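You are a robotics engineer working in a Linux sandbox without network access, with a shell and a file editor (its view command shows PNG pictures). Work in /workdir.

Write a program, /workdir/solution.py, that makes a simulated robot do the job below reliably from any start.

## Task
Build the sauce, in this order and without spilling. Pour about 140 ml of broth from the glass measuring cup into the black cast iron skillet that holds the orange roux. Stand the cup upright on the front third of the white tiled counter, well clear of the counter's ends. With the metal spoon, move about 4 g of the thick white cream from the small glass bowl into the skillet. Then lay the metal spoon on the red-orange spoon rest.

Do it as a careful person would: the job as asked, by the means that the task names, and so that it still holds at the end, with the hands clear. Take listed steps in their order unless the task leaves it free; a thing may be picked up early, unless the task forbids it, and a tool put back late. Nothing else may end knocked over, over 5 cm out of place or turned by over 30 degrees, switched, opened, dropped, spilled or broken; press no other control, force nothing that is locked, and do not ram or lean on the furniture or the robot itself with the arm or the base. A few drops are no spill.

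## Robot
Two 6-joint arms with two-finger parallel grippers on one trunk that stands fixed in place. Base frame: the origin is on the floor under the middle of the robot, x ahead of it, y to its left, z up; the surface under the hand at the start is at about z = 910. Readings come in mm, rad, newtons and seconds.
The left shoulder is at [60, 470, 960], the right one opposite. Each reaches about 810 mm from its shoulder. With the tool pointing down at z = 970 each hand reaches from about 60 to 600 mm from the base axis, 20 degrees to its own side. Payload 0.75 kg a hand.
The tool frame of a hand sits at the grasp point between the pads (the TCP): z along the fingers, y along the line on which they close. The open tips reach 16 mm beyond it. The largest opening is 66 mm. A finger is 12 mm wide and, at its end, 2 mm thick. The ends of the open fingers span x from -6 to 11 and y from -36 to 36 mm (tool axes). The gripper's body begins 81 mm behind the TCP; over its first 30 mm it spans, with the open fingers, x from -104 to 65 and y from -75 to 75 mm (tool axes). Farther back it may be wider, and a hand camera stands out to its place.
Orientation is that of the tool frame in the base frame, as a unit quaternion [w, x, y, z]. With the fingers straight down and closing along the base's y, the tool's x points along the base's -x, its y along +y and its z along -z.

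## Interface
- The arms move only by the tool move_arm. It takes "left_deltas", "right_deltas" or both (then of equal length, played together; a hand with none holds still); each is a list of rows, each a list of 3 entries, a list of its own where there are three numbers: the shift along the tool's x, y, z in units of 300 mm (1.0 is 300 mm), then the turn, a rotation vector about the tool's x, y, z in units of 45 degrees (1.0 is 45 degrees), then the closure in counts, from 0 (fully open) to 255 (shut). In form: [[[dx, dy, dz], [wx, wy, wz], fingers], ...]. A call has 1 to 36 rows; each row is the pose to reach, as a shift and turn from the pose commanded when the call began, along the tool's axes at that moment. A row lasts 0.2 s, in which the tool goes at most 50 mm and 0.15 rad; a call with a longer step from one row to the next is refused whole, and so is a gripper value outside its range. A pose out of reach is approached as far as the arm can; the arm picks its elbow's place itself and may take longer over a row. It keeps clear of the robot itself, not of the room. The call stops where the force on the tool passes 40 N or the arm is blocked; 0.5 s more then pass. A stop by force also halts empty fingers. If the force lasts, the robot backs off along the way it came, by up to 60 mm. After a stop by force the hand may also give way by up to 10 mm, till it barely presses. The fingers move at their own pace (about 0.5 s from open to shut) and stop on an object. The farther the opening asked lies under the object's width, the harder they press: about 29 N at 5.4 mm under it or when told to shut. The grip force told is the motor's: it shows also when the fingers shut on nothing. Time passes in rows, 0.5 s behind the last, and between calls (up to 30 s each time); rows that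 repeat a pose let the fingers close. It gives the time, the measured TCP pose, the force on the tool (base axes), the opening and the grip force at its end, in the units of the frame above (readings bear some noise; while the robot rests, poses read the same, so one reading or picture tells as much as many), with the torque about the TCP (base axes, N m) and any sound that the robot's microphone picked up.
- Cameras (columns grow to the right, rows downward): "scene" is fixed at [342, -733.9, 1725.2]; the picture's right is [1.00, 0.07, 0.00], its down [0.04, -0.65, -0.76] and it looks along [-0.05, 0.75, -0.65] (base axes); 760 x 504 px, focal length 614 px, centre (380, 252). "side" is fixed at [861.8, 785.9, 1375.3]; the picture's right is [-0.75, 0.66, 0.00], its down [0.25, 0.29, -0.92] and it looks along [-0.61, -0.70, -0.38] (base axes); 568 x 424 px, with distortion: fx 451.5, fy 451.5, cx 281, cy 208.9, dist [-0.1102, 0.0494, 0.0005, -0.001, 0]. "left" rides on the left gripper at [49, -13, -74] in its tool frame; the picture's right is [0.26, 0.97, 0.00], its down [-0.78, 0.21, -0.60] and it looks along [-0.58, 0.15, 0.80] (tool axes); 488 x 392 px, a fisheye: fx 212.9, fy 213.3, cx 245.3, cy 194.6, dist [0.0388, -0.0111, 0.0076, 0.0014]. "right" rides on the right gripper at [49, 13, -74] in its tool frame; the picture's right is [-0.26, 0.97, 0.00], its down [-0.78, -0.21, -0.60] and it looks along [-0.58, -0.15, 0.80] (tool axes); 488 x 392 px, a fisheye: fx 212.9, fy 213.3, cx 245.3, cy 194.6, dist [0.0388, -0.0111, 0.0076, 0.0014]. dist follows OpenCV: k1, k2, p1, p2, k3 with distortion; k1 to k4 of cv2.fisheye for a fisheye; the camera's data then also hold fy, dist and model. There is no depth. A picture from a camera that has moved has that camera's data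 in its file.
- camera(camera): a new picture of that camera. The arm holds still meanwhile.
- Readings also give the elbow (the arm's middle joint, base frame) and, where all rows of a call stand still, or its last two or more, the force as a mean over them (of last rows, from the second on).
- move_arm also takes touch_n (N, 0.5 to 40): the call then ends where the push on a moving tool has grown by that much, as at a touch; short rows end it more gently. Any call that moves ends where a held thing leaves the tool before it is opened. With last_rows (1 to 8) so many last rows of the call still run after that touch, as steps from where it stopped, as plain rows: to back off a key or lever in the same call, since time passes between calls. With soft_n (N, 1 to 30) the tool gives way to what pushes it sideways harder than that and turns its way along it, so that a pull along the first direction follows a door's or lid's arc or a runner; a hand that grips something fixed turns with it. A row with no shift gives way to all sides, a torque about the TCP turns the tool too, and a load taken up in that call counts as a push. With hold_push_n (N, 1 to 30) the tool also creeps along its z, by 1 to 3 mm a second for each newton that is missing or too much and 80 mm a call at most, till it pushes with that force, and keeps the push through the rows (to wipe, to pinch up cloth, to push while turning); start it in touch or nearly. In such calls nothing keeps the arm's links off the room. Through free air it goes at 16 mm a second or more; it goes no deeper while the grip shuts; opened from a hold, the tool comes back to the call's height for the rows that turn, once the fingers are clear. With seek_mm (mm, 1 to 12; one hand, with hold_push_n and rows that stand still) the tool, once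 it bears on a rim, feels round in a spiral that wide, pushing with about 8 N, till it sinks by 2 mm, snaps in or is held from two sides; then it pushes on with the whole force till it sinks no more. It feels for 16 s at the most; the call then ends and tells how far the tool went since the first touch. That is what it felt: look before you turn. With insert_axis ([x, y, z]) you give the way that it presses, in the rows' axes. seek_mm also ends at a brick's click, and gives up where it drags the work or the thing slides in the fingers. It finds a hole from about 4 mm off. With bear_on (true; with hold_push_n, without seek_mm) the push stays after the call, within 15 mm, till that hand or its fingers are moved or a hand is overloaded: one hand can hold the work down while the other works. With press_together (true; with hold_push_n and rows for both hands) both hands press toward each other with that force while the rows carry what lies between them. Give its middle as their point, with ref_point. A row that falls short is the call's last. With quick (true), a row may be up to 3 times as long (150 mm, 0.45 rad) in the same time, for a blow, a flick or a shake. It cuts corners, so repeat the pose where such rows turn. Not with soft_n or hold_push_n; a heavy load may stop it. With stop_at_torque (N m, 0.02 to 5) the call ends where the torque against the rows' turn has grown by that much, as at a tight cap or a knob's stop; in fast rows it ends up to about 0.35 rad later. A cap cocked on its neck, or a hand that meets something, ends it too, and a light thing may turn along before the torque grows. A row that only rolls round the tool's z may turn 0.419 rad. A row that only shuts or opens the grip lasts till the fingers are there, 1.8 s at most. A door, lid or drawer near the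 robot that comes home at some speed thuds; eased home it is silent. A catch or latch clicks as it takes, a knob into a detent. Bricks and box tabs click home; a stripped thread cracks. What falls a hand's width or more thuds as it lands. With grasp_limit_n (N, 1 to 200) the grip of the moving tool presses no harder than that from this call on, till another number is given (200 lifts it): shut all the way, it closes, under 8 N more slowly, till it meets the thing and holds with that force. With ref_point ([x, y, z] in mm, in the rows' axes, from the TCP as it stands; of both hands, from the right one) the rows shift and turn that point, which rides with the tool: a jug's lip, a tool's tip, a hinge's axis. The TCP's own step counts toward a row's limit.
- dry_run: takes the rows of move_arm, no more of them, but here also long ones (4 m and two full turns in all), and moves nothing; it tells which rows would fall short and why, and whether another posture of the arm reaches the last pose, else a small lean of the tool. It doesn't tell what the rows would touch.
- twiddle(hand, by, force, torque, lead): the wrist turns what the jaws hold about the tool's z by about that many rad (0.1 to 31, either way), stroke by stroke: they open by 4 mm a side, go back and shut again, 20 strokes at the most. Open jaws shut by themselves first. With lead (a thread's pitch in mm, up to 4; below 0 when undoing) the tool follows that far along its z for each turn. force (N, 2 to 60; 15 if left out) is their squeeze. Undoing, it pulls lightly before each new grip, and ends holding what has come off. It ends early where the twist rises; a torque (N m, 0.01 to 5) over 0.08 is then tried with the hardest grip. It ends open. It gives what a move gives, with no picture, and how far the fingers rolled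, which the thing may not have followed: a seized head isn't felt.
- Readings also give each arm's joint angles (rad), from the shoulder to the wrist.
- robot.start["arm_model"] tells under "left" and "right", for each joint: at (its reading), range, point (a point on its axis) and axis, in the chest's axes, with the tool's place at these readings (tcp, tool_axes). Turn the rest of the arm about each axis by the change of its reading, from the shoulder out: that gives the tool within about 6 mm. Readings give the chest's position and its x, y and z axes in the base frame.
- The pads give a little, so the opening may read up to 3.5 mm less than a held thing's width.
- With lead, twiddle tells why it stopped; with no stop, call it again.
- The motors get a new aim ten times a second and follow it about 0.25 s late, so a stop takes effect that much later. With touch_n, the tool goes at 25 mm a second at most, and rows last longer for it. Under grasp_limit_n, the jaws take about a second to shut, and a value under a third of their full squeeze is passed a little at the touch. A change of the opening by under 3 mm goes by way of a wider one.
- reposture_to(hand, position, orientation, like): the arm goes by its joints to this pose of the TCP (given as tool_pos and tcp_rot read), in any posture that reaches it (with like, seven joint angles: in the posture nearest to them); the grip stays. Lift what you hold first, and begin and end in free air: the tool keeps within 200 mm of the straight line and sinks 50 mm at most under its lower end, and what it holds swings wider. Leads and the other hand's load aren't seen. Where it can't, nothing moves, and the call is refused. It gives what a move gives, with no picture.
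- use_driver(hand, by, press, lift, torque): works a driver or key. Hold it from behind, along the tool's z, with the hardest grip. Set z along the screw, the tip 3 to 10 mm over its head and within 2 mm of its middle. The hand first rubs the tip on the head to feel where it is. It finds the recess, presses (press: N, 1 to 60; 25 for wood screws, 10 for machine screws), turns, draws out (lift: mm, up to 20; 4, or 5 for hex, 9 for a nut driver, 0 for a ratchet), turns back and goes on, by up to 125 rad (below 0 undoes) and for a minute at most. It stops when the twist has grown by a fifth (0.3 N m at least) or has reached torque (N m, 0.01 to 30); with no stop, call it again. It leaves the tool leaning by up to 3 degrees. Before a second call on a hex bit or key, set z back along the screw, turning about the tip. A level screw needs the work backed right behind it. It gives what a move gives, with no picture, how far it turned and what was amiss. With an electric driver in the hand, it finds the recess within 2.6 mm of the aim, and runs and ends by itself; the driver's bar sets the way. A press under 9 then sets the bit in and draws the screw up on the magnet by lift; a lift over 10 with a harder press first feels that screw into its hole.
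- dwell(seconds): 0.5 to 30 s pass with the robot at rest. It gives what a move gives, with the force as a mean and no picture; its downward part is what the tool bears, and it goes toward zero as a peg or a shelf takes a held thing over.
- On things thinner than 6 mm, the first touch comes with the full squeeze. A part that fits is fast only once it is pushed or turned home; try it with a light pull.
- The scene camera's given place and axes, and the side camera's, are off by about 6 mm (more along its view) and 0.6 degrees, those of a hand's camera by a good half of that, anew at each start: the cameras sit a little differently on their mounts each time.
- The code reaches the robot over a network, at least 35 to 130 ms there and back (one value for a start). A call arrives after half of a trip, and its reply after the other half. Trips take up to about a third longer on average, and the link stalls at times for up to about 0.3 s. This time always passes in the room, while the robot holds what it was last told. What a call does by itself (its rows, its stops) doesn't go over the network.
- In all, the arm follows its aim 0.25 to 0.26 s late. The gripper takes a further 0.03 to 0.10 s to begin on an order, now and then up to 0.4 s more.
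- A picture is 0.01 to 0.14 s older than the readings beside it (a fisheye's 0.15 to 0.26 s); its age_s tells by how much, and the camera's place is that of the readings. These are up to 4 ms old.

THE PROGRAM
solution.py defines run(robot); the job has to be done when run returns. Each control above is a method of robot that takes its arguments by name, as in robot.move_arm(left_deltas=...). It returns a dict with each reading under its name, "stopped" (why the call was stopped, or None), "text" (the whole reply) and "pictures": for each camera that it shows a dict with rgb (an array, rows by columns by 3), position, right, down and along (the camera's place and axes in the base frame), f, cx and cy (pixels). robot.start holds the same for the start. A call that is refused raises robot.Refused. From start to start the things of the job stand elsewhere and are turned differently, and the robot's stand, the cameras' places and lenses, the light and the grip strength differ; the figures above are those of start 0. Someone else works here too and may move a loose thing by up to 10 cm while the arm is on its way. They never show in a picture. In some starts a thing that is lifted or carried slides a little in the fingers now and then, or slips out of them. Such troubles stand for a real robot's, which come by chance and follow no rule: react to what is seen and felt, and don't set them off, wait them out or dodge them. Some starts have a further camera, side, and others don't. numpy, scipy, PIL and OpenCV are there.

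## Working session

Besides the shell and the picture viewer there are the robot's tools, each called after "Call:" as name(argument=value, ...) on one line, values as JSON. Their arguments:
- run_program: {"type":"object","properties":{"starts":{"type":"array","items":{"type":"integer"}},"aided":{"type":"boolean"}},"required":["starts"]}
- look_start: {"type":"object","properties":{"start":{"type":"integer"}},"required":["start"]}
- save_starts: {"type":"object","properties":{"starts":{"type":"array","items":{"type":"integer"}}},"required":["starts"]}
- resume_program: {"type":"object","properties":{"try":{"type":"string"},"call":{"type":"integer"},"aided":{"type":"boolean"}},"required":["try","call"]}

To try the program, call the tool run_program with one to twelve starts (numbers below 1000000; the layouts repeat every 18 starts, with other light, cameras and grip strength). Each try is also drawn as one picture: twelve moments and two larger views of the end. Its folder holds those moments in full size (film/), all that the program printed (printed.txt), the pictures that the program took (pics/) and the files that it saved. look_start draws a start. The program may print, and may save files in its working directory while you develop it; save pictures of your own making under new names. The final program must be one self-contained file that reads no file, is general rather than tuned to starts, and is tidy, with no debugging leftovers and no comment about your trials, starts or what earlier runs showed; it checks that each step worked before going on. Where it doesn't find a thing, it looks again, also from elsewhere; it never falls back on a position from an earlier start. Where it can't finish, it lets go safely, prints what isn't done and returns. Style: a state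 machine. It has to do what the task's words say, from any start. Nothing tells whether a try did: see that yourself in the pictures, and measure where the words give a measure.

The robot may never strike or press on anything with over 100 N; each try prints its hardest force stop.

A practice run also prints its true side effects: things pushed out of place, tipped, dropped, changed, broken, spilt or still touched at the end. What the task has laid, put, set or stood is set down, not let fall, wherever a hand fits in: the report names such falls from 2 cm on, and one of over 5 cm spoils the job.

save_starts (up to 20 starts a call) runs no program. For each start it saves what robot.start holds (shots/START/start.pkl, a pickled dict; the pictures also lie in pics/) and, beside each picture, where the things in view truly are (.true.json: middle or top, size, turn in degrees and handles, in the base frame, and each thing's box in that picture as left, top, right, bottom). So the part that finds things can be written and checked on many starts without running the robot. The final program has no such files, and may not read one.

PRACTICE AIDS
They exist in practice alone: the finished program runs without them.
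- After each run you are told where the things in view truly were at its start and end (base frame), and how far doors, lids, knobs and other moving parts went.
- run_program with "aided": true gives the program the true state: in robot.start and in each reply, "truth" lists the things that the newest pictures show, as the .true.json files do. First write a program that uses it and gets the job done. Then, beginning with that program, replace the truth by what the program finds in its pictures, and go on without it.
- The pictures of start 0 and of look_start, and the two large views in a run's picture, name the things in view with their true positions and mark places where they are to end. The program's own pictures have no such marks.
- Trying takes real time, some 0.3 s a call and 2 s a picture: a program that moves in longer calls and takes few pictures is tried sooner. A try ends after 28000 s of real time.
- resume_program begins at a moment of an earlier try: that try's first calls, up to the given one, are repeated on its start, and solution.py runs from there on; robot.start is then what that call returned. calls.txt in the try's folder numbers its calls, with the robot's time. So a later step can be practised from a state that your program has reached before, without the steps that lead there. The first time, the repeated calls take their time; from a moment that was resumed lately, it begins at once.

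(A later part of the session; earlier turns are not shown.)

```bash
cd /workdir; cat src/a_base.py src/c_fit.py
```

```text
"""Builds the sauce: pours the broth, stands the cup, adds the cream, lays the spoon on its rest.

Lengths are in mm, volumes in ml, masses in g. Named angles (yaw, pitch, roll, tilt) are in
degrees; joint angles and rotation vectors are in radians.
"""
import copy
from collections import Counter
from contextlib import suppress
from typing import Callable, NamedTuple

import cv2
import numpy as np
from scipy.spatial.transform import Rotation

BROTH_ML = 140.0
CREAM_G = 4.0
COUNTER_Z = 910.0
UP = np.array([0.0, 0.0, 1.0])


class Trouble(Exception):
    """A step did not work."""


# ---------------------------------------------------------------- geometry

def turn(vector):
    return Rotation.from_rotvec(np.asarray(vector, float)).as_matrix()


def turn_vector(matrix):
    return Rotation.from_matrix(matrix).as_rotvec()


def attitude(yaw, pitch=0.0, roll=0.0):
    """Axes whose x heads to yaw and dips by pitch, rolled about that x."""
    return Rotation.from_euler("ZYX", [yaw, pitch, roll], degrees=True).as_matrix()


def tool_axes(yaw, pitch, roll=0.0):
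    """Fingers heading to yaw and dipping by pitch; with no roll the camera is underneath."""
    return attitude(yaw, pitch + 90) @ attitude(roll)


def heading(yaw):
    return attitude(yaw)[:, 0]


def bearing(vector):
    return float(np.degrees(np.arctan2(vector[1], vector[0])))


def wrap(angle):
    return (angle + 180.0) % 360.0 - 180.0


def unit(vectors):
    return vectors / (np.linalg.norm(vectors, axis=-1, keepdims=True) + 1e-12)


def apart(a, b):
    """The level distance between two points."""
    return float(np.hypot(a[0] - b[0], a[1] - b[1]))


def grid(*ranges):
    return np.stack(np.meshgrid(*ranges), -1).reshape(-1, len(ranges)).astype(float)


def ease(count):
    t = np.arange(1, count + 1) / count
    return t * t * (3 - 2 * t)


class Pose:
    """A place and a set of axes; a @ b chains them, and pose(points) maps points."""

    def __init__(self, pos, rot=None):
        self.pos = np.array(pos, float)
        self.rot = np.eye(3) if rot is None else rot

    def __call__(self, points):
        return np.asarray(points, float) @ self.rot.T + self.pos

    def __matmul__(self, other):
        return Pose(self(other.pos), self.rot @ other.rot)

    @classmethod
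    def placing(cls, point, place, rot):
        """The pose with these axes that has one of its own points at a given place."""
        return cls(np.asarray(place, float) - rot @ np.asarray(point, float), rot)

    @classmethod
    def about(cls, point, rot, shift=(0, 0, 0)):
        """A turn about a point, and then a shift."""
        return cls.placing(point, np.add(point, shift), rot)

    def inverse(self):
        return Pose(-self.rot.T @ self.pos, self.rot.T)

    def shifted(self, shift):
        return Pose(self.pos + shift, self.rot)

    def angle_to(self, other):
        return float(np.linalg.norm(turn_vector(self.rot.T @ other.rot)))

    @property
    def yaw(self):
        return bearing(self.rot[:, 0])

    @property
    def pitch(self):
        return float(np.degrees(np.arctan2(-self.rot[2, 0], self.rot[2, 2])))


# ---------------------------------------------------------------- pictures

class View:
    """A picture of a hand's fisheye camera, with the joint angles and poses it was taken at."""

    def __init__(self, picture, angles):
        self.rgb = np.asarray(picture["rgb"], np.float32)
        self.angles, self.tool, self.pose = angles, None, None
        self.focal = np.array([picture["f"], picture.get("fy", picture["f"])])
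        self.centre = np.array([picture["cx"], picture["cy"]])
        self.dist = np.r_[1.0, picture["dist"]][::-1]
        lit = (cv2.blur(self.rgb.max(-1), (3, 3)) > 10).astype(np.uint8)
        self.clear = self.lit = cv2.erode(lit, np.ones((7, 7), np.uint8), borderValue=0) > 0

    def pixels_of(self, rays):
        across = np.hypot(rays[..., 0], rays[..., 1]) + 1e-9
        angle = np.arctan2(across, rays[..., 2])
        bent = angle * np.polyval(self.dist, angle ** 2)
        return rays[..., :2] * (bent / across)[..., None] * self.focal + self.centre

    def project(self, points):
        return self.pixels_of(self.pose.inverse()(points))

    def without(self, *bodies):
        """This view with what lies behind some bodies left out; each is the hull of its points."""
        mask = np.zeros(self.lit.shape, np.uint8)
        for points in bodies:
            cv2.fillConvexPoly(mask, cv2.convexHull(np.round(self.project(points)).astype(np.int32)), 1)
        view = copy.copy(self)
        view.clear = self.clear & (cv2.dilate(mask, np.ones((9, 9), np.uint8)) == 0)
        return view


def sample(image, pixels):
    """The image's values at an array (rows, columns, 2) of pixels; zero outside it."""
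    pixels = pixels.astype(np.float32)
    return cv2.remap(np.asarray(image, np.float32), pixels[..., 0], pixels[..., 1], cv2.INTER_LINEAR)


def straight_edges(view):
    """The planes through the camera and each straight edge: normals, lengths, middle rays."""
    grey = np.sqrt(view.rgb[..., 1:].mean(-1) * 255)
    detector = cv2.createLineSegmentDetector(cv2.LSD_REFINE_STD, 0.8, 0.6, 1.2)
    focal, half = 260.0, 300
    u, v = np.meshgrid(np.arange(-half, half + 1.0), np.arange(-half, half + 1.0))
    rays = np.dstack([u, v, np.full(u.shape, focal)])
    found = [np.zeros((0, 2, 3))]
    for aside in ([-0.45, -0.6, 0], [-0.45, 0.6, 0], [0.45, -0.6, 0], [0.45, 0.6, 0]):
        flat = sample(grey, view.pixels_of(rays @ turn(aside).T)).astype(np.uint8)
        lines = detector.detect(flat)[0]
        if lines is not None:
            ends = np.dstack([lines.reshape(-1, 2, 2) - half, np.full((len(lines), 2), focal)])
            found.append(unit(ends @ turn(aside).T))
    ends = np.concatenate(found)
    normals = np.cross(ends[:, 0], ends[:, 1])
    lengths = np.linalg.norm(normals, axis=1)
    if not len(ends):
        return normals, lengths, normals
    keep = (lengths > 0.18) & (sample(view.clear, view.pixels_of(ends)) > 0.5).all(1)
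    return unit(normals[keep]), lengths[keep], unit(ends[keep].mean(1))


# ---------------------------------------------------------------- fitting outlines

def brightness(view):
    return view.rgb.max(-1) / 255


def warmth(view):
    """Near 1 for broth, roux and the spoon rest; near 0 for white, grey and black."""
    red, blue = view.rgb[..., 0], view.rgb[..., 2]
    return (red - blue) / (red + 40)


def glow(view):
    """High for what is both bright and orange."""
    return (view.rgb[..., 0] - view.rgb[..., 2]) / 255


def yellowness(view):
    """Near 1 for broth and roux, near 0 for the spoon rest and for white."""
    green, blue = view.rgb[..., 1], view.rgb[..., 2]
    return np.clip((green - blue) / (green + 40) - 0.2, 0, 1) * 1.6


def redness(view):
    """Near 1 for the spoon rest, near 0 for broth and for white."""
    red, green = view.rgb[..., 0], view.rgb[..., 1]
    return np.clip((red - green) / (red + 40) - 0.15, 0, 1) * 2


def circle(radius, z, count=72, span=(0, 360)):
    """Points of a level circle, anticlockwise from above."""
    angles = np.radians(np.linspace(*span, count))
    return np.column_stack([radius * np.cos(angles), radius * np.sin(angles), np.full(count, float(z))])


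def polyline(corners, spacing):
    corners = np.asarray(corners, float)
    way = np.r_[0, np.cumsum(np.linalg.norm(np.diff(corners, axis=0), axis=1))]
    at = np.linspace(0, way[-1], int(way[-1] / spacing) + 2)
    return np.column_stack([np.interp(at, way, corners[:, k]) for k in range(3)])


def mirrored(profile, spacing):
    """The outline, anticlockwise from above, given by rows of x, half width and height."""
    half = np.array(profile, float)
    return polyline(np.vstack([half * [1, -1, 1], half[::-1]]), spacing)


def edge_field(image, seen, sign, contrast):
    """The slope of an image as a complex number of size up to 1, with its angle doubled if it has no sign."""
    slope = (cv2.Sobel(image, -1, 1, 0) + 1j * cv2.Sobel(image, -1, 0, 1)) * seen / (4 * contrast)
    slope = slope / np.sqrt(np.abs(slope) ** 2 + 1)
    slope = slope * sign if sign else slope ** 2
    return [cv2.GaussianBlur(part, (0, 0), 0.7) for part in (slope.real, slope.imag)]


class Edge:
    """A curve that should lie on an edge of an image.

    curve(values) gives its points, anticlockwise as the camera sees them. Outwards the image
    rises (sign 1), falls (-1) or does either (0). shown(values) tells which points nothing hides.
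    """

    def __init__(self, view, image, curve, sign, contrast, shown=None):
        self.view, self.curve, self.sign, self.contrast, self.shown = view, curve, sign, contrast, shown
        self.image = cv2.GaussianBlur(np.asarray(image, np.float32), (0, 0), 0.7)
        self.clear = view.clear.astype(np.float32)

    def pixels(self, values):
        pixels = self.view.project(self.curve(values))
        return (pixels[1:] + pixels[:-1]) / 2

    def normals(self, values):
        return unit(np.diff(self.view.project(self.curve(values)), axis=0))[:, ::-1] * [-1, 1]

    def unhidden(self, values):
        shown = np.ones(len(self.curve(values)), bool) if self.shown is None else self.shown(values)
        return shown[1:] & shown[:-1]

    def agreement(self, values, changes):
        """How much edge runs along the curve, for each of many small changes of the values."""
        pixels, normals = self.pixels(values), self.normals(values) @ [1, 1j]
        slope = np.array([self.pixels(values + step) - pixels for step in np.eye(len(values)) * 1e-3]) / 1e-3
        trials = pixels + np.tensordot(changes, slope, 1)
        normals = normals ** (1 if self.sign else 2) * self.unhidden(values)
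        real, imaginary = edge_field(self.image, self.clear, self.sign, self.contrast)
        return sample(real, trials) @ normals.real + sample(imaginary, trials) @ normals.imag

    def search(self, values, reach):
        """For each point: its outward normal, the edge's pixel, whether it is in view, and its weight."""
        offsets = np.arange(-reach - 1.5, reach + 1.6, 0.5)
        middles, normals = self.pixels(values), self.normals(values)
        lines = middles[:, None] + normals[:, None] * offsets[:, None]
        clear, profile = sample(self.clear, lines) > 0.5, sample(self.image, lines)
        visible = clear[:, np.abs(offsets) <= 3].all(1) & self.unhidden(values)
        rise = (profile[:, 4:] - profile[:, :-4]) * clear[:, 2:-2]
        rise, offsets = np.abs(rise) if self.sign == 0 else self.sign * rise, offsets[2:-2]
        before, at, after = rise[:, :-2], rise[:, 1:-1], rise[:, 2:]
        merit = (at >= before) * (at > after) * np.sqrt(np.maximum(at, 0)) / (1 + (offsets[1:-1] / reach) ** 2)
        pick = np.arange(len(merit)), merit.argmax(1)
        finer = (after - before)[pick] / (4 * np.maximum((2 * at - before - after)[pick], 1e-6))
        found = middles + normals * (offsets[1:-1][pick[1]] + np.clip(finer, -0.25, 0.25))[:, None]
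        weight = np.clip(at[pick] / self.contrast - 0.5, 0, 1) * (merit[pick] > 0) * visible
        return normals, found, visible, weight


class Fit:
    """Moves a model's values, which are expected within their spread, until its curves lie on their edges.

    support tells for each edge what share of its points in view found it, and seen what share is in view.
    """

    def __init__(self, edges, expected, spread, tries=5, reaches=(4, 3, 2, 2)):
        self.edges, self.expected, self.spread = edges, np.array(expected, float), np.array(spread, float)
        draws = np.random.default_rng(0).normal(size=(6000, len(spread)))
        merits = sum(edge.agreement(self.expected, draws * self.spread) for edge in edges)
        starts = self.expected + self.spread * draws[np.argsort(-merits)[:tries]]
        self.values = max((self.descend(start, reaches) for start in [self.expected, *starts]), key=self.merit)
        tallies = [self.tally(edge, self.values) for edge in edges]
        self.support = [float(hits.sum() / max(visible.sum(), 1)) for hits, visible in tallies]
        self.seen = [float(visible.mean()) for _, visible in tallies]

    @staticmethod
    def tally(edge, values):
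        normals, found, visible, weight = edge.search(values, 2)
        return weight * np.exp(-((edge.pixels(values) - found) * normals).sum(1) ** 4 / 2), visible

    def merit(self, values):
        hits = sum(self.tally(edge, values)[0].sum() for edge in self.edges)
        return hits - 0.5 * (((values - self.expected) / self.spread) ** 2).sum()

    def descend(self, values, reaches):
        for reach in reaches:
            searches = [edge.search(values, reach) for edge in self.edges]
            normals, found, _, weights = (np.concatenate(part) for part in zip(*searches))

            def misses(at):
                return ((np.concatenate([edge.pixels(at) for edge in self.edges]) - found) * normals).sum(1)

            miss = misses(values)
            slope = np.column_stack([misses(values + 0.01 * step) - miss for step in np.diag(self.spread)]) / 0.01
            shift = np.zeros(len(values))
            for width in (1.0, 0.6, 0.4, 0.3):
                weight = weights / (1 + ((miss + slope @ shift) / (width * reach)) ** 2) ** 2 / (0.5 * reach) ** 2
                shift = -np.linalg.solve((slope.T * weight) @ slope + np.eye(len(values)),
                                         slope.T @ (weight * miss) + (values - self.expected) / self.spread)
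            values = values + shift * self.spread
        return values
```

```bash
cd /workdir; cat src/e_find.py src/b_arm.py
```

```text
# ---------------------------------------------------------------- finding things on the counter

SURE = 0.5
CUP_SETBACK = 132.0


class Outline(NamedTuple):
    """A closed curve of a thing, how it shows (see Edge), and by how much its height may be off."""
    points: np.ndarray
    image: Callable
    sign: int
    contrast: float
    slack: float = 0.0


class Sighting(NamedTuple):
    sureness: float
    pose: Pose
    support: float


def standing(place, yaw=0.0):
    return Pose([place[0], place[1], COUNTER_Z], attitude(yaw))


def clearance(points, drums):
    """How far some points keep from upright drums, each given by its foot, radius and height."""
    return min(np.maximum(np.hypot(*(points - foot)[:, :2].T) - radius, (points - foot)[:, 2] - height).min()
               for foot, radius, height in drums)


def top_view(view, image, xs, ys, z):
    """An image as it lies on a level plane, with rows along y, and where the camera sees that plane well."""
    x, y = np.meshgrid(xs, ys)
    points = np.dstack([x, y, np.full(x.shape, z)])
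    pixels, rays = view.project(points), unit(view.pose.pos - points)
    return sample(image, pixels), (sample(view.clear, pixels) > 0.99) & (rays[..., 2] > 0.55)


class Shape:
    """A thing that stands on the counter, known by its outlines."""

    CELL = 2.0

    def __init__(self, name, outlines, turns=False):
        self.name, self.outlines, self.turns = name, outlines, turns
        self.radius = max(np.linalg.norm(outline.points[:, :2], axis=1).max() for outline in outlines)

    def match(self, view, middle, reach, yaws):
        """The pose near a point at which the outlines run along the most edges."""
        rim = int(self.radius / self.CELL) + 2
        cells = np.arange(-int(reach / self.CELL) - rim, int(reach / self.CELL) + rim + 1) * self.CELL
        layers = []
        for outline in self.outlines:
            image = cv2.GaussianBlur(outline.image(view), (0, 0), 0.7)
            flat, seen = top_view(view, image, middle[0] + cells, middle[1] + cells,
                                  middle[2] + outline.points[:, 2].mean())
            seen = cv2.erode(seen.astype(np.float32), np.ones((3, 3)))
            layers.append(edge_field(flat, seen, outline.sign, outline.contrast) + [seen])
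        best = -1.0, None
        for yaw in yaws:
            along = shown = 0
            for outline, layer in zip(self.outlines, layers):
                points = outline.points[:, :2] @ [1, 1j] * np.exp(1j * np.radians(yaw)) / self.CELL
                normals = np.exp(1j * np.angle(-1j * np.diff(points)) * (1 if outline.sign else 2))
                spots = np.round((points[1:] + points[:-1]) / 2) + rim * (1 + 1j)
                kernels = np.zeros((2 * rim + 1, 2 * rim + 1, 3), np.float32)
                np.add.at(kernels, (spots.imag.astype(int), spots.real.astype(int)),
                          np.column_stack([normals.real, normals.imag, np.abs(normals)]) / len(spots))
                sums = [cv2.matchTemplate(layer[k], kernels[..., k], cv2.TM_CCORR) for k in range(3)]
                along, shown = along + sums[0] + sums[1], shown + sums[2]
            scores = along / (0.6 * shown + 0.4 * len(layers))
            row, column = np.unravel_index(scores.argmax(), scores.shape)
            if scores[row, column] > best[0]:
                best = scores[row, column], Pose(middle + [cells[rim + column], cells[rim + row], 0], attitude(yaw))
        return best[1]

    def fit(self, view, guess, enough=0.6):
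        """How sure it is that the thing stands near a guess, if that much of it is in view, and its pose."""
        def pose_of(values):
            return Pose(guess.pos + values[:3], attitude(guess.yaw + values[3]))

        def edge(outline):
            def curve(values):
                return pose_of(values)(outline.points + values[4] * outline.slack * UP)

            return Edge(view, outline.image(view), curve, outline.sign, outline.contrast)

        fit = Fit([edge(each) for each in self.outlines], np.zeros(5), [2.5, 2.5, 2, 1.5 if self.turns else 0.01, 1])
        sureness = np.prod(fit.support) ** (1 / len(fit.support)) * min(1, np.mean(fit.seen) / enough)
        return Sighting(float(sureness), pose_of(fit.values), float(np.mean(fit.support)))

    def sight(self, view, guess=None, enough=0.6):
        """The thing as one view shows it: near the guess if it is still there, else anywhere."""
        near = Sighting(0.0, None, 0.0) if guess is None else self.fit(view, guess, enough)
        if near.sureness > 0.7:
            return near
        yaws = range(0, 360, 4) if self.turns else [0]
        found = self.fit(view, self.match(view, standing(view.pose.pos).pos, 260, yaws))
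        return found if found.sureness >= 1.2 * near.sureness else near


def bare_counter(views, xs, ys):
    """Where any of the views shows plain white counter, with rows along y."""
    bare = np.zeros((len(ys), len(xs)), bool)
    for view in views:
        light, seen = top_view(view, cv2.medianBlur(brightness(view), 5), xs, ys, COUNTER_Z)
        if seen.any():
            warm = top_view(view, cv2.medianBlur(warmth(view), 5), xs, ys, COUNTER_Z)[0]
            bare |= seen & (light > 0.6 * np.percentile(light[seen], 85)) & (warm < 0.3)
    return bare


def place_for_cup(views, cup, pan):
    """The free spot nearest to the cup that is in the counter's front third and far from its ends."""
    cell = 4.0
    xs, ys = np.arange(100, 600, cell), cup.pos[1] + np.arange(-400, 400, cell)
    x, y = np.meshgrid(xs, ys)
    bare = bare_counter(views, xs, ys) | (np.hypot(x - cup.pos[0], y - cup.pos[1]) < 85)
    share = bare.mean(0)
    edge = int(np.argmax(share[4:] - share[:-4])) + 2
    middle = min(edge + int(CUP_SETBACK / cell), len(xs) - 1)
    room = cv2.distanceTransform(bare.astype(np.uint8), cv2.DIST_L2, 5)[:, middle] * cell
    run = np.r_[ys[bare[:, edge + 5:middle].mean(1) > 0.7], pan.pos[1]]
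    fits = (room > 70) & (ys > run.min() + 170) & (ys < run.max() - 170)
    if not fits.any():
        raise Trouble("no free spot is seen on the front of the counter")
    return np.array([xs[middle], min(ys[fits], key=lambda at: abs(at - cup.pos[1])), COUNTER_Z])
# ---------------------------------------------------------------- arms

JOINTS = [0, 1, 3, 4, 5, 6]
OPEN, AJAR, NARROW, SHUT = 0, 130, 170, 255
FINGERTIP = np.array([5.3, 0.0, 16.0])
FINGER_END = np.array([[15.6, 44.2, -10], [10.4, 32.9, 16], [0.3, 32.8, 16], [-8.4, 35.0, -10]])
FINGER = np.vstack([[[-25, 95, -70], [10, 95, -55], [24, 72, -30], [25, 60, -22], [17.5, 48, -19]], FINGER_END,
                    [[-28, 39, -68], [-25, 95, -70]]])
NARROW_HAND = np.array([FINGERTIP + [across * (6 + 0.35 * back), side * (14 + 0.7 * back), -back]
                        for back in range(0, 71, 5) for across in (-1, 0, 1) for side in (-1, 0, 1)])
BODY_ROW = 330


def fit_mount(views, mount):
    """The camera's pose on the hand, from the ends of the open fingers against the brightest background."""
    view = copy.copy(views[0])
    view.pose, view.clear = mount, view.lit
    image = np.max([brightness(each) for each in views], 0)

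    def moved(values):
        return mount @ Pose(values[:3], turn(values[3:]))

    def finger(side):
        outline = polyline(FINGER_END * [1, side, 1], 2.5)[::side]
        return Edge(view, image, lambda values: (mount @ moved(values).inverse())(outline), 1, 0.1)

    fit = Fit([finger(1), finger(-1)], np.zeros(6), [3, 3, 6, 0.005, 0.005, 0.005])
    if min(fit.support) < 0.5:
        raise Trouble("the fingers do not show against the counter")
    return moved(fit.values)


def fit_offsets(chain, mount, views):
    """Six joint offsets and a turn of the camera that make the room's straight edges square."""
    spread = np.radians([0.8, 0.4, 0.4, 3.0, 3.0, 3.0, 0.2, 0.2, 0.2])
    edges = [straight_edges(view) for view in views]
    lengths = np.concatenate([length for _, length, _ in edges])
    if len(lengths) < 30:
        raise Trouble("too few straight edges are in view")

    def state(offsets):
        parts = []
        for view, (normals, _, middles) in zip(views, edges):
            tool, slope = chain.motion(view.angles + offsets[:6])
            rot = tool.rot @ turn(offsets[6:]) @ mount.rot
            planes = normals @ rot.T
            parts.append((planes, np.cross(planes[:, None], np.eye(3)) @ np.hstack([slope[3:], tool.rot]),
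                          middles @ rot.T))
        planes, slopes, middles = (np.concatenate(part) for part in zip(*parts))
        return planes, slopes, np.hypot(0.0012 / lengths[:, None] * np.sqrt(1 - middles ** 2), 0.002)

    offsets, rows = np.zeros(9), np.arange(len(lengths))
    planes, slopes, sigma = state(offsets)
    trials = np.radians(grid(*[np.arange(-10.5, 11, 1.5)] * 3))
    miss = (planes + np.einsum("nkj,tj->tnk", slopes[..., 3:6], trials)) / np.hypot(sigma, 0.016)
    offsets[3:6] = trials[(np.exp(-0.5 * miss ** 2).max(-1) @ lengths ** 1.5).argmax()]
    for step in range(25):
        planes, slopes, sigma = state(offsets)
        width = np.hypot(sigma, 0.016 * 0.8 ** step)
        axis = np.abs(planes / width).argmin(1)
        miss, width, slope = planes[rows, axis], width[rows, axis], slopes[rows, axis]
        weight = np.exp(-0.125 * (miss / width) ** 2) / width ** 2
        offsets -= np.linalg.solve((slope.T * weight) @ slope + np.diag(spread ** -2),
                                   slope.T @ (weight * miss) + offsets / spread ** 2)
    return offsets


class Chain:
    """The kinematics of one arm."""

    def __init__(self, start, side):
        model = start["arm_model"][side]
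        chest = Pose(start["chest position"], np.array(start["chest axes"]).T)
        self.zero = np.array(model["at"])[JOINTS]
        self.low, self.high = np.array(model["range"])[JOINTS].T
        self.points = chest(np.array(model["point"])[JOINTS])
        self.axes = unit(np.array(model["axis"])[JOINTS] @ chest.rot.T)
        self.tool = chest @ Pose(model["tcp"], turn(turn_vector(np.array(model["tool_axes"]).T)))
        self.shoulder = self.points[0]

    def motion(self, angles):
        """The tool's pose and its Jacobian."""
        link, axes, points = Pose([0, 0, 0]), [], []
        turns = turn(self.axes * (angles - self.zero)[:, None])
        for axis, point, rot in zip(self.axes, self.points, turns):
            axes.append(link.rot @ axis)
            points.append(link(point))
            link = link @ Pose.about(point, rot)
        tool = link @ self.tool
        return tool, np.hstack([np.cross(axes, tool.pos - points), axes]).T

    def forward(self, angles):
        return self.motion(angles)[0]

    def inverse(self, goal, seed, margin=0.0):
        """The joint angles nearest to the goal, and whether they reach it."""
        angles, scale = np.array(seed, float), np.array([300, 300, 300, 1, 1, 1.0])
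        for _ in range(40):
            tool, slope = self.motion(angles)
            miss = np.r_[goal.pos - tool.pos, turn_vector(goal.rot @ tool.rot.T)] / scale
            if np.abs(miss).max() < 2e-4:
                break
            slope = slope / scale[:, None]
            step = slope.T @ np.linalg.solve(slope @ slope.T + 1e-4 * np.eye(6), miss)
            step *= min(1, 0.4 / (np.abs(step).max() + 1e-12))
            angles = np.clip(angles + step, self.low + margin, self.high - margin)
        return angles, np.abs(miss).max() < 1e-3


class Arm:
    """Moves one hand in true coordinates, making up for joint offsets, sag and friction."""

    FRICTION_BAND = np.array([0.005, 0.011, 0.008, 0.005, 0.005, 0.006])

    def __init__(self, robot, side):
        self.robot, self.side = robot, side
        self.chain = Chain(robot.start, side)
        self.reply, self.grip = robot.start, OPEN
        self.offsets, self.calibrated = np.zeros(6), False
        self.lag = np.column_stack([np.zeros(6), self.FRICTION_BAND])
        self.lag_cov = np.array([np.diag([0.006 ** 2, 0.002 ** 2])] * 6)
        self.sense = np.zeros(6)
        self.commanded, self.aim = self.reading(), self.reading()
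        picture = robot.start["pictures"][side]
        axes = turn(turn_vector(np.column_stack([picture["right"], picture["down"], picture["along"]])))
        self.mount = Pose([48.7, 13.0 if side == "right" else -13.0, -74.0], self.pose().rot.T @ axes)

    def reading(self):
        w, x, y, z = self.reply[f"{self.side}_tcp_rot"]
        told = Pose(self.reply[f"{self.side}_tool_pos"], Rotation.from_quat([x, y, z, w]).as_matrix())
        return self.chain.inverse(told, np.array(self.reply[f"{self.side}_joint angles"])[JOINTS], -0.3)[0]

    def pose(self):
        return self.chain.forward(self.reading() + self.offsets)

    def goal(self):
        return self.chain.forward(self.aim)

    def width(self):
        return self.reply[f"{self.side}_width"]

    def look(self):
        picture = self.robot.camera(camera=self.side)["pictures"][self.side]
        view = View(picture, self.reading())
        self.place(view)
        return view

    def place(self, view):
        """Gives a view its pose, and hides the fingers in it."""
        view.tool = self.chain.forward(view.angles + self.offsets)
        view.pose = view.tool @ self.mount
        view.clear = view.lit & ~self.finger_mask(view)

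    def finger_mask(self, view):
        mask = np.zeros(view.lit.shape, np.uint8)
        for side in (1, -1):
            outline = (FINGER - [0, (66 - self.width()) / 2, 0]) * [1, side, 1]
            pixels = view.project(view.tool(polyline(outline, 4)))
            cv2.fillPoly(mask, [np.round(pixels).astype(np.int32)], 1)
        mask[BODY_ROW:] = 1
        return cv2.dilate(mask, np.ones((7, 7), np.uint8)) > 0

    def calibrate(self, views):
        """Finds the camera's place from the open fingers, and the joint offsets from the room's edges."""
        self.mount = fit_mount(views, self.mount)
        for view in views:
            self.place(view)
        found = fit_offsets(self.chain, self.mount, views)
        self.aim = self.aim + found[:6]
        self.chain.low, self.chain.high = self.chain.low + found[:6], self.chain.high + found[:6]
        self.offsets, self.calibrated = found[:6], True
        self.mount = Pose.placing(self.mount.inverse()(FINGERTIP), FINGERTIP, turn(found[6:]) @ self.mount.rot)
        for view in views:
            self.place(view)

    def solve(self, goal, margin=0.03):
        """Joint angles for a pose, elbow up; None where there are none."""
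        swing = np.sign(self.chain.axes[0, 2]) * np.radians(bearing(goal.pos - self.chain.shoulder))
        for roll in (self.aim[5], -2, 0, 2):
            angles, reached = self.chain.inverse(goal, [swing, 0, 1.5, 0, 1.3, roll], margin)
            if reached and abs(angles[3]) < 2.2:
                return angles
        return None

    def raised(self, pose, height):
        """A pose that much higher, with the fingers more upright and the hand drawn in as far as the reach needs."""
        lean, inward = np.cross(UP, pose.rot[:, 2]), unit((self.chain.shoulder - pose.pos) * [1, 1, 0])
        poses = [Pose(pose.pos + max(height, 0) * (UP + slant * inward), turn(share * lean) @ pose.rot)
                 for share, slant in ((0, 0), (0.5, 0), (1, 0), (1, 0.4))]
        return next((each for each in poses if self.solve(each, 0.05) is not None), poses[0])

    def lift(self, z, **options):
        """Goes up to a height over the counter."""
        height = COUNTER_Z + z - self.goal().pos[2]
        if height > 1:
            self.go(self.raised(self.goal(), height), **options)

    def send(self, commands, **options):
        """Plays joint commands as rows; tells whether all of them ran."""
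        limit = np.array([47, 0.14]) * (3 if options.get("quick") else 1)
        rows, last = [], self.commanded
        for angles in commands:
            a, b = self.chain.forward(last), self.chain.forward(angles)
            excess = (np.array([np.linalg.norm(b.pos - a.pos), a.angle_to(b)]) / limit).max()
            parts = 1 if excess < 1 else int(np.ceil(1.3 * excess))
            rows += [last + (angles - last) * (k + 1) / parts for k in range(parts)]
            last = angles
        for first in range(0, len(rows), 36):
            if not self.play(rows[first:first + 36], options):
                self.commanded = self.reading()
                self.aim = self.commanded + self.offsets
                self.lag_cov[:, 0, 0] += 0.01 ** 2
                return False
        return True

    def play(self, rows, options):
        """One call of the arm; tells whether it got to the last row. After a refusal the arm is read anew."""
        back = self.chain.forward(self.commanded).inverse()
        steps = [back @ self.chain.forward(angles) for angles in rows]
        deltas = [[(step.pos / 300).tolist(), (turn_vector(step.rot) * 4 / np.pi).tolist(), self.grip]
                  for step in steps]
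        self.commanded = rows[-1]
        try:
            self.reply = self.robot.move_arm(**{f"{self.side}_deltas": deltas}, **options)
            return not self.reply["stopped"] and "out of reach" not in self.reply["text"]
        except self.robot.Refused as refusal:
            print(f"{self.side} arm: {refusal}")
        for _ in range(3):
            with suppress(self.robot.Refused):
                self.reply = self.robot.dwell(seconds=0.5)
                break
        return np.abs(self.reading() - self.commanded).max() < 0.05

    def follow(self, aims, hold=1, learn=True, **options):
        """Follows true joint angles, and learns from the lag that is left at the end."""
        before = last = self.reading() + self.offsets
        commands = []
        for aim in aims:
            moved = np.abs(aim - last) > 0.0015
            self.sense = np.where(moved, np.sign(aim - last), self.sense)
            last = np.where(moved, aim, last)
            commands.append(aim - self.offsets - self.lag[:, 0] + 0.85 * self.sense * self.lag[:, 1])
        self.aim = aims[-1]
        if not self.send(commands + commands[-1:] * hold, **options):
            raise Trouble(f"the {self.side} arm was stopped ({self.reply['stopped'] or 'out of reach'})")
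        if learn:
            lag = self.reading() - self.commanded
            self.lag_cov[:, 0, 0] += (0.002 + 0.01 * min(0.5, np.abs(self.aim - before)[1:].max())) ** 2
            for joint, cov in enumerate(self.lag_cov):
                row = np.array([1, -self.sense[joint]])
                gain = cov @ row / (row @ cov @ row + 0.002 ** 2)
                self.lag[joint] += gain * (lag[joint] - row @ self.lag[joint])
                cov -= np.outer(gain, row @ cov)

    def trace(self, poses, **options):
        """Goes through tool poses, one to a row."""
        aims = [self.aim]
        for pose in poses:
            angles, reached = self.chain.inverse(pose, aims[-1])
            if not reached:
                raise Trouble(f"the {self.side} arm cannot reach {np.round(pose.pos)}")
            aims.append(angles)
        self.follow(aims[1:], **options)

    def go(self, goal, about=(0, 0, 0), step=35.0, swivel=0.11, **options):
        """Moves so that one point of the tool's frame runs along a straight line."""
        start = self.goal()
        a, b, twist = start(about), goal(about), turn_vector(start.rot.T @ goal.rot)
        way = np.linalg.norm(b - a) + np.linalg.norm(about) * np.linalg.norm(twist)
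        count = int(np.ceil(1.5 * max(1, way / step, np.linalg.norm(twist) / swivel)))
        self.trace([Pose.placing(about, a + (b - a) * t, start.rot @ turn(twist * t)) for t in ease(count)],
                   **options)

    def swing(self, goal, pace=1.0):
        """Moves through free air by the joints."""
        end = self.solve(goal)
        if end is None:
            raise Trouble(f"the {self.side} arm cannot reach {np.round(goal.pos)}")
        poses = [self.chain.forward(self.aim + (end - self.aim) * t) for t in np.linspace(0, 1, 21)]
        rows = 20 * max(max(np.linalg.norm(a.pos - b.pos) / 100, a.angle_to(b) / 0.35)
                        for a, b in zip(poses, poses[1:]))
        self.follow([self.aim + (end - self.aim) * t for t in ease(int(1.5 * rows / pace) + 2)], quick=True)

    def settle(self, within=1.5):
        for _ in range(3):
            now, goal = self.pose(), self.goal()
            if np.linalg.norm(now.pos - goal.pos) < within and now.angle_to(goal) < 0.012:
                break
            self.follow([self.aim])

    def set_grip(self, grip, rows=3):
        self.grip = grip
        self.send([self.commanded] * rows)
```

```bash
cd /workdir; cat src/d_cup.py src/f_spoon.py src/z_rec.py
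```

```text
# ---------------------------------------------------------------- the skillet, the cup and its broth
# The cup's frame stands on the middle of its foot, with x toward the spout. The fingers pinch the
# handle's bar, and the cup's wall leans on their tips.

CUP_RIM = (47.8, 96.8)
CUP_BEAD = (46.5, 92.5, 2.3)
CUP_LIP = np.array([56.0, 0.0, 96.0])
CUP_BRIM = (46.0, 96.5)
CUP_BAR = np.array([-65.0, 0.0, 68.0])
CUP_TAPER = 0.108
HELD_SURE = 0.4
CUP_BODY = np.vstack([circle(52, 97, 24), circle(40, 0, 24), CUP_LIP])
CUP_SPOUT = [(41.4, 23.9, 96.8), (46.5, 17, 96.8), (53, 9.3, 96.5), (57, 4, 96), (58, 0, 96)]
CUP_HANDLE = [(-52, 6, 82), (-69, 6, 76), (-72, 3, 72), (-72, 0, 72)]
CUP_GRASP = Pose.placing(FINGERTIP, [-46.2, 0, 40], tool_axes(0, 56, 180))
CUP_FROM_ABOVE = Shape("measuring cup", [
    Outline(circle(*CUP_RIM, 60, (30, 330)), brightness, 1, 0.08),
    Outline(mirrored(CUP_SPOUT, 3), brightness, 1, 0.08),
    Outline(mirrored(CUP_HANDLE, 3)[::-1], brightness, 1, 0.05)], turns=True)


class HeldCup(NamedTuple):
    merit: float
    support: float
    hold: Pose
    level: float


def pan_shape(broth):
    """The skillet with so much broth on its roux."""
    return Shape("skillet", [Outline(circle(105.3 + broth / 70, 13.8 + broth / 45), glow, -1, 0.08, 1.0),
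                             Outline(circle(127, 51), brightness, 1, 0.08)])


def cup_radius(level):
    return 33.5 + CUP_TAPER * level


def cup_volume(level):
    return np.pi * (cup_radius(level) ** 3 - cup_radius(8) ** 3) / (3000 * CUP_TAPER)


def cup_level(volume):
    return ((volume * 3000 * CUP_TAPER / np.pi + cup_radius(8) ** 3) ** (1 / 3) - cup_radius(0)) / CUP_TAPER


def level_kept(tilt):
    """The level at which the broth stops running when the cup is tipped toward its spout."""
    return CUP_BRIM[1] - CUP_BRIM[0] * np.tan(np.radians(tilt))


def tilt_keeping(level):
    return float(np.degrees(np.arctan2(CUP_BRIM[1] - level, CUP_BRIM[0])))


def cup_shape(level):
    return Shape("measuring cup", [Outline(circle(cup_radius(level), level), yellowness, -1, 0.15, 4.0),
                                   Outline(circle(*CUP_RIM), brightness, 1, 0.08)])


def broth_edge(view, state):
    """The edge of the broth, as far as it is seen through the cup's mouth.

    state(values) gives the cup's pose, the level, and the two slopes of the sloshing surface.
    """
    def ring(values):
        cup, level, slosh = state(values)
        spokes, up = circle(1, 0, 90), np.r_[slosh, 1] @ cup.rot
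        drop = spokes @ up / up[2]
        radius = cup_radius(level) / (1 + CUP_TAPER * drop)
        return cup(spokes * radius[:, None] + np.outer(level - radius * drop, UP))

    def shown(values):
        back = state(values)[0].inverse()
        points, eye = back(ring(values)), back(view.pose.pos)
        mouth = points + (eye - points) * ((CUP_RIM[1] - points[:, 2]) / (eye[2] - points[:, 2]))[:, None]
        return np.linalg.norm(mouth[:, :2], axis=1) < 43

    return Edge(view, warmth(view), ring, -1, 0.1, shown)


def bead_edge(view, state):
    """The inner outline of the rim's near side, which is dark against the broth."""
    middle = circle(*CUP_BEAD[:2], 50, (115, 245))
    along = np.cross(UP, middle)

    def outline(values):
        cup = state(values)[0]
        return cup(middle + CUP_BEAD[2] * unit(np.cross(cup.inverse()(view.pose.pos) - middle, along)))

    return Edge(view, brightness(view), outline, -1, 0.1)


def measure_standing_cup(view, guess, level):
    """The cup's pose and the broth's level, from a view straight above it."""
    def state(values):
        return guess.shifted(values[:3]), values[3], [0, 0]

    rim = Edge(view, brightness(view), lambda values: state(values)[0](circle(*CUP_RIM)), 1, 0.08)
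    fit = Fit([rim, broth_edge(view, state)], [0, 0, 0, level], [3, 3, 2, 8])
    if min(fit.support) < SURE or min(fit.seen) < 0.6:
        raise Trouble("the cup does not stand under the camera")
    middle = state(fit.values)[0].pos
    sighting = CUP_FROM_ABOVE.fit(view, CUP_FROM_ABOVE.match(view, middle, 2, range(0, 360, 2)))
    if sighting.sureness < SURE:
        raise Trouble("the cup's spout and handle are not seen")
    return Pose(middle, sighting.pose.rot), float(fit.values[3])


def measure_held_cup(view, hold, level, level_spread, pivot, spread):
    """The cup's pose in the hand and the broth's level, if the cup may have slid so far and turned about a pivot."""
    def held(values):
        return hold @ Pose.about(pivot, attitude(*values[3:6]), values[:3])

    def state(values):
        return view.tool @ held(values), values[6], values[7:]

    fit = Fit([broth_edge(view, state), bead_edge(view, state)], [0, 0, 0, 0, 0, 0, level, 0, 0],
              [*spread, level_spread, 0.015, 0.015])
    return HeldCup(fit.merit(fit.values), float(np.sqrt(np.prod(fit.support))), held(fit.values), float(fit.values[6]))


def track_held_cup(view, hold, level, level_spread):
    """The held cup as a view shows it; a far slide is believed only if it fits clearly better than a small one."""
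    near = measure_held_cup(view, hold, level, level_spread, CUP_BAR, [0.5, 0.3, 0.6, 1.2, 0.7, 0.3])
    far = measure_held_cup(view, hold, level, level_spread, [-50, 0, 50], [1.5, 0.5, 4, 2, 7, 0.5])
    return far if far.merit > near.merit + 6 and far.support > HELD_SURE else near


# ---------------------------------------------------------------- the spoon, its rest and the cream
# The spoon's frame lies on the counter under its middle, with x toward the tip; the rest's x points to its head.

SPOON_HANDLE = [(30, 2.9, 16), (16, 2.6, 17.5), (0, 2.8, 15.5), (-40, 4.4, 10), (-70, 5.3, 5.5), (-88, 5.2, 3),
                (-93, 4, 2), (-94.5, 0, 2)]
SPOON_HEAD = [(x, half, 14.5) for x, half in [
    (33.5, 0), (35.4, 6.9), (40.2, 12.9), (46, 16.4), (53, 18.9), (60, 19.8), (68, 19.2), (76, 17.1), (84, 13.5),
    (90, 9.3), (93.5, 4.7), (94.5, 0)]]
REST_RIM = [(x, half, 12) for x, half in [
    (-115, 0), (-113, 9), (-107, 17), (-98, 21.5), (-90, 22), (-40, 23), (-15, 24), (0, 27), (15, 33), (30, 40.5),
    (45, 46), (65, 49), (82, 46.5), (97, 38), (108, 25), (114, 10), (115, 0)]]
SPOON_TIP = np.array([94.5, 0.0, 14.5])
SPOON_DISH = np.array([62.0, 0.0, 4.0])
SPOON_PINCH = np.array([16.0, 0.0, 17.5])
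SPOON_GRASP = Pose.placing(FINGERTIP, [16, 0, 5.5], tool_axes(180, 115))
SPOON_PULLS = [Pose.placing(FINGERTIP, [x, 0, z + 0.12 * abs(roll)], attitude(0, pitch, roll) @ SPOON_GRASP.rot)
               for roll in (0, 15, -15, 30, -30) for x, z in ((16, 7.5), (-22, 5.5), (-45, 4.3)) for pitch in (0, 20)]
SPOON_SLIDE = ([1.2, 0.5, 0.8, 0.7, 1.5, 2], [3, 1, 2, 2, 7, 8])
REST_DRUMS = [(65, 50), (10, 32), (-25, 25), (-60, 25), (-92, 25)]
CREAM_Z = 29.7
DIP_DEPTH = 10.7
GRAMS_PER_MM = 2.0

SPOON = Shape("spoon", [Outline(mirrored(SPOON_HANDLE, 5), brightness, 0, 0.06),
                        Outline(mirrored(SPOON_HEAD, 3), brightness, 0, 0.06)], turns=True)
SPOON_BODY = np.vstack([outline.points for outline in SPOON.outlines])
REST = Shape("spoon rest", [Outline(mirrored(REST_RIM, 6), redness, -1, 0.15)], turns=True)
BOWL = Shape("bowl of cream", [Outline(circle(46.8, CREAM_Z), brightness, -1, 0.02),
                               Outline(circle(56.8, 43.2), brightness, 1, 0.03)])


def measure_held_spoon(view, hold, spread):
    """The spoon's pose in the hand, and how well the view bears it out."""
    def held(values):
        return hold @ Pose.about(SPOON_PINCH, attitude(*values[3:]), values[:3])

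    curves = [mirrored(SPOON_HEAD, 2), polyline(SPOON_HANDLE[:2], 2), polyline(SPOON_HANDLE[:2], 2) * [1, -1, 1]]
    edges = [Edge(view, brightness(view), lambda values, curve=curve: (view.tool @ held(values))(curve), 0, 0.05)
             for curve in curves]
    fit = Fit(edges, np.zeros(6), spread)
    return held(fit.values), fit.support[0] * min(1, fit.seen[0] / 0.5)


def cream_on_spoon(view, hold):
    """The mass of the drop of cream in the spoon's head, from the size of its outline."""
    spoon = view.tool @ hold

    def outline(values):
        x, y, width, stretch = values
        return spoon(circle(width, 0, 48) * [stretch, 1, 1] + [x, y, 11])

    edge = Edge(view, brightness(view), outline, -1, 0.06)
    fits = [Fit([edge], [66, 0, width, 1.15], [4, 1.5, 1.5, 0.12], tries=2) for width in (7, 9.5, 12, 14.5)]
    fit = max(fits, key=lambda each: each.support[0])
    if fit.support[0] < 0.6:
        return 0.0
    return 3.1 * (fit.values[2] / 11.0) ** 4.5


# ================================================================ development wrapper
import pickle as _pickle, time as _time, traceback as _tb, inspect as _inspect
np.set_printoptions(suppress=True, linewidth=220, precision=2)
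LOG = []
JOBS = []
_NAMES = ('measuring cup', 'spoon', 'prep bowl', 'spoon rest', 'cast iron skillet', 'front counter')
TRUTH = {}
_OUT = []
_print = print
def dbg(*a):
    if not _OUT: _OUT.append(open('debug.txt', 'w'))
    _print(*[round(float(x), 2) if isinstance(x, (float, np.floating)) else x for x in a], file=_OUT[0], flush=True)
def print(*a):
    _print(*a); dbg('>>>', *a)
def _tag():
    f = _inspect.currentframe(); out = []
    while f:
        if isinstance(f.f_locals.get('self'), Job) and f.f_code.co_name not in ('run', '<lambda>'): out.append(f.f_code.co_name)
        f = f.f_back
    return '.'.join(out[::-1])
def _state():
    j = JOBS[0]; o = {}
    for k, v in j.__dict__.items():
        if isinstance(v, Pose): o[k] = (v.pos.copy(), v.rot.copy())
        elif isinstance(v, (float, np.floating, np.ndarray)): o[k] = v
    return o


class Recorder:
    def __init__(s, robot):
        s._r = robot; s.start = robot.start; s.Refused = robot.Refused; s.n = 0; s.note(robot.start)

    def note(s, r):
        for t in r.get('truth') or []:
            if t['name'] in _NAMES: TRUTH[t['name']] = t

    def __getattr__(s, name):
        def call(**kw):
            t = _time.time(); r = getattr(s._r, name)(**kw); s.n += 1; s.note(r)
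            LOG.append(dict(kind=name, n=s.n, kw=kw, wall=_time.time() - t, tag=_tag(), r=dict(r)))
            if name != 'camera':
                extra = [l for l in r['text'].split('\n') if not l.startswith(('time', 'left_', 'right_', 'chest', 'left joints', 'right joints'))]
                if extra: dbg('   #', s.n, extra)
            return r
        return call


_look, _follow, _grip, _init = Arm.look, Arm.follow, Arm.set_grip, Job.__init__
def _short(n):
    t = TRUTH.get(n)
    return t and (t['centre'], t['yaw'], t['tilt'], t['foot_top_z'][0])
def look(s, *a, **k):
    v = _look(s, *a, **k)
    LOG[-1].update(side=s.side, pos=v.pose.pos, rot=v.pose.rot, reading=s.reading(), offsets=s.offsets.copy(), mount=(s.mount.pos.copy(), s.mount.rot.copy()), truth=dict(TRUTH), width=s.width(), job=_state())
    dbg(f"   [pic {sum(e['kind']=='camera' for e in LOG)-1} call {LOG[-1]['n']} {s.side} {LOG[-1]['tag']}]", _short('spoon' if s.side == 'left' else 'measuring cup'))
    return v
def show(s):
    p, g = s.pose(), s.goal(); r = s.reply; e = LOG[-1]
    e.update(side=s.side, pos=p.pos, rot=p.rot, truth=dict(TRUTH))
    dbg(f"   #{e['n']} t={r['time']} w{e['wall']:.0f} {s.side[0]} {e['tag']} aim {np.round(g.pos,1)} err {np.round(p.pos-g.pos,1)} rot {np.round(np.degrees(turn_vector(p.rot@g.rot.T)),1)} F {r[s.side+'_force']} w {s.width()} q {np.round(s.aim,2)}", _short('spoon' if s.side == 'left' else 'measuring cup'))
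def follow(s, *a, **k):
    _follow(s, *a, **k); show(s)
def set_grip(s, *a, **k):
    _grip(s, *a, **k); show(s)
def init(s, robot):
    _init(s, robot); JOBS[:] = [s]
Arm.look, Arm.follow, Arm.set_grip, Job.__init__ = look, follow, set_grip, init
_run = run
def run(robot):
    t = _time.time()
    try:
        _run(Recorder(robot))
    except Exception:
        print(_tb.format_exc()[-900:])
    finally:
        _pickle.dump(LOG, open('log.pkl', 'wb')); _pickle.dump(dict(globals().get('START') or robot.start), open('start.pkl', 'wb'))
        _pickle.dump({a.side: (a.offsets, a.mount.pos, a.mount.rot) for a in (JOBS[0].left, JOBS[0].right)}, open('cal.pkl', 'wb'))
        print('wall', round(_time.time() - t), 'began', _time.strftime('%H:%M:%S', _time.gmtime(t)))
```

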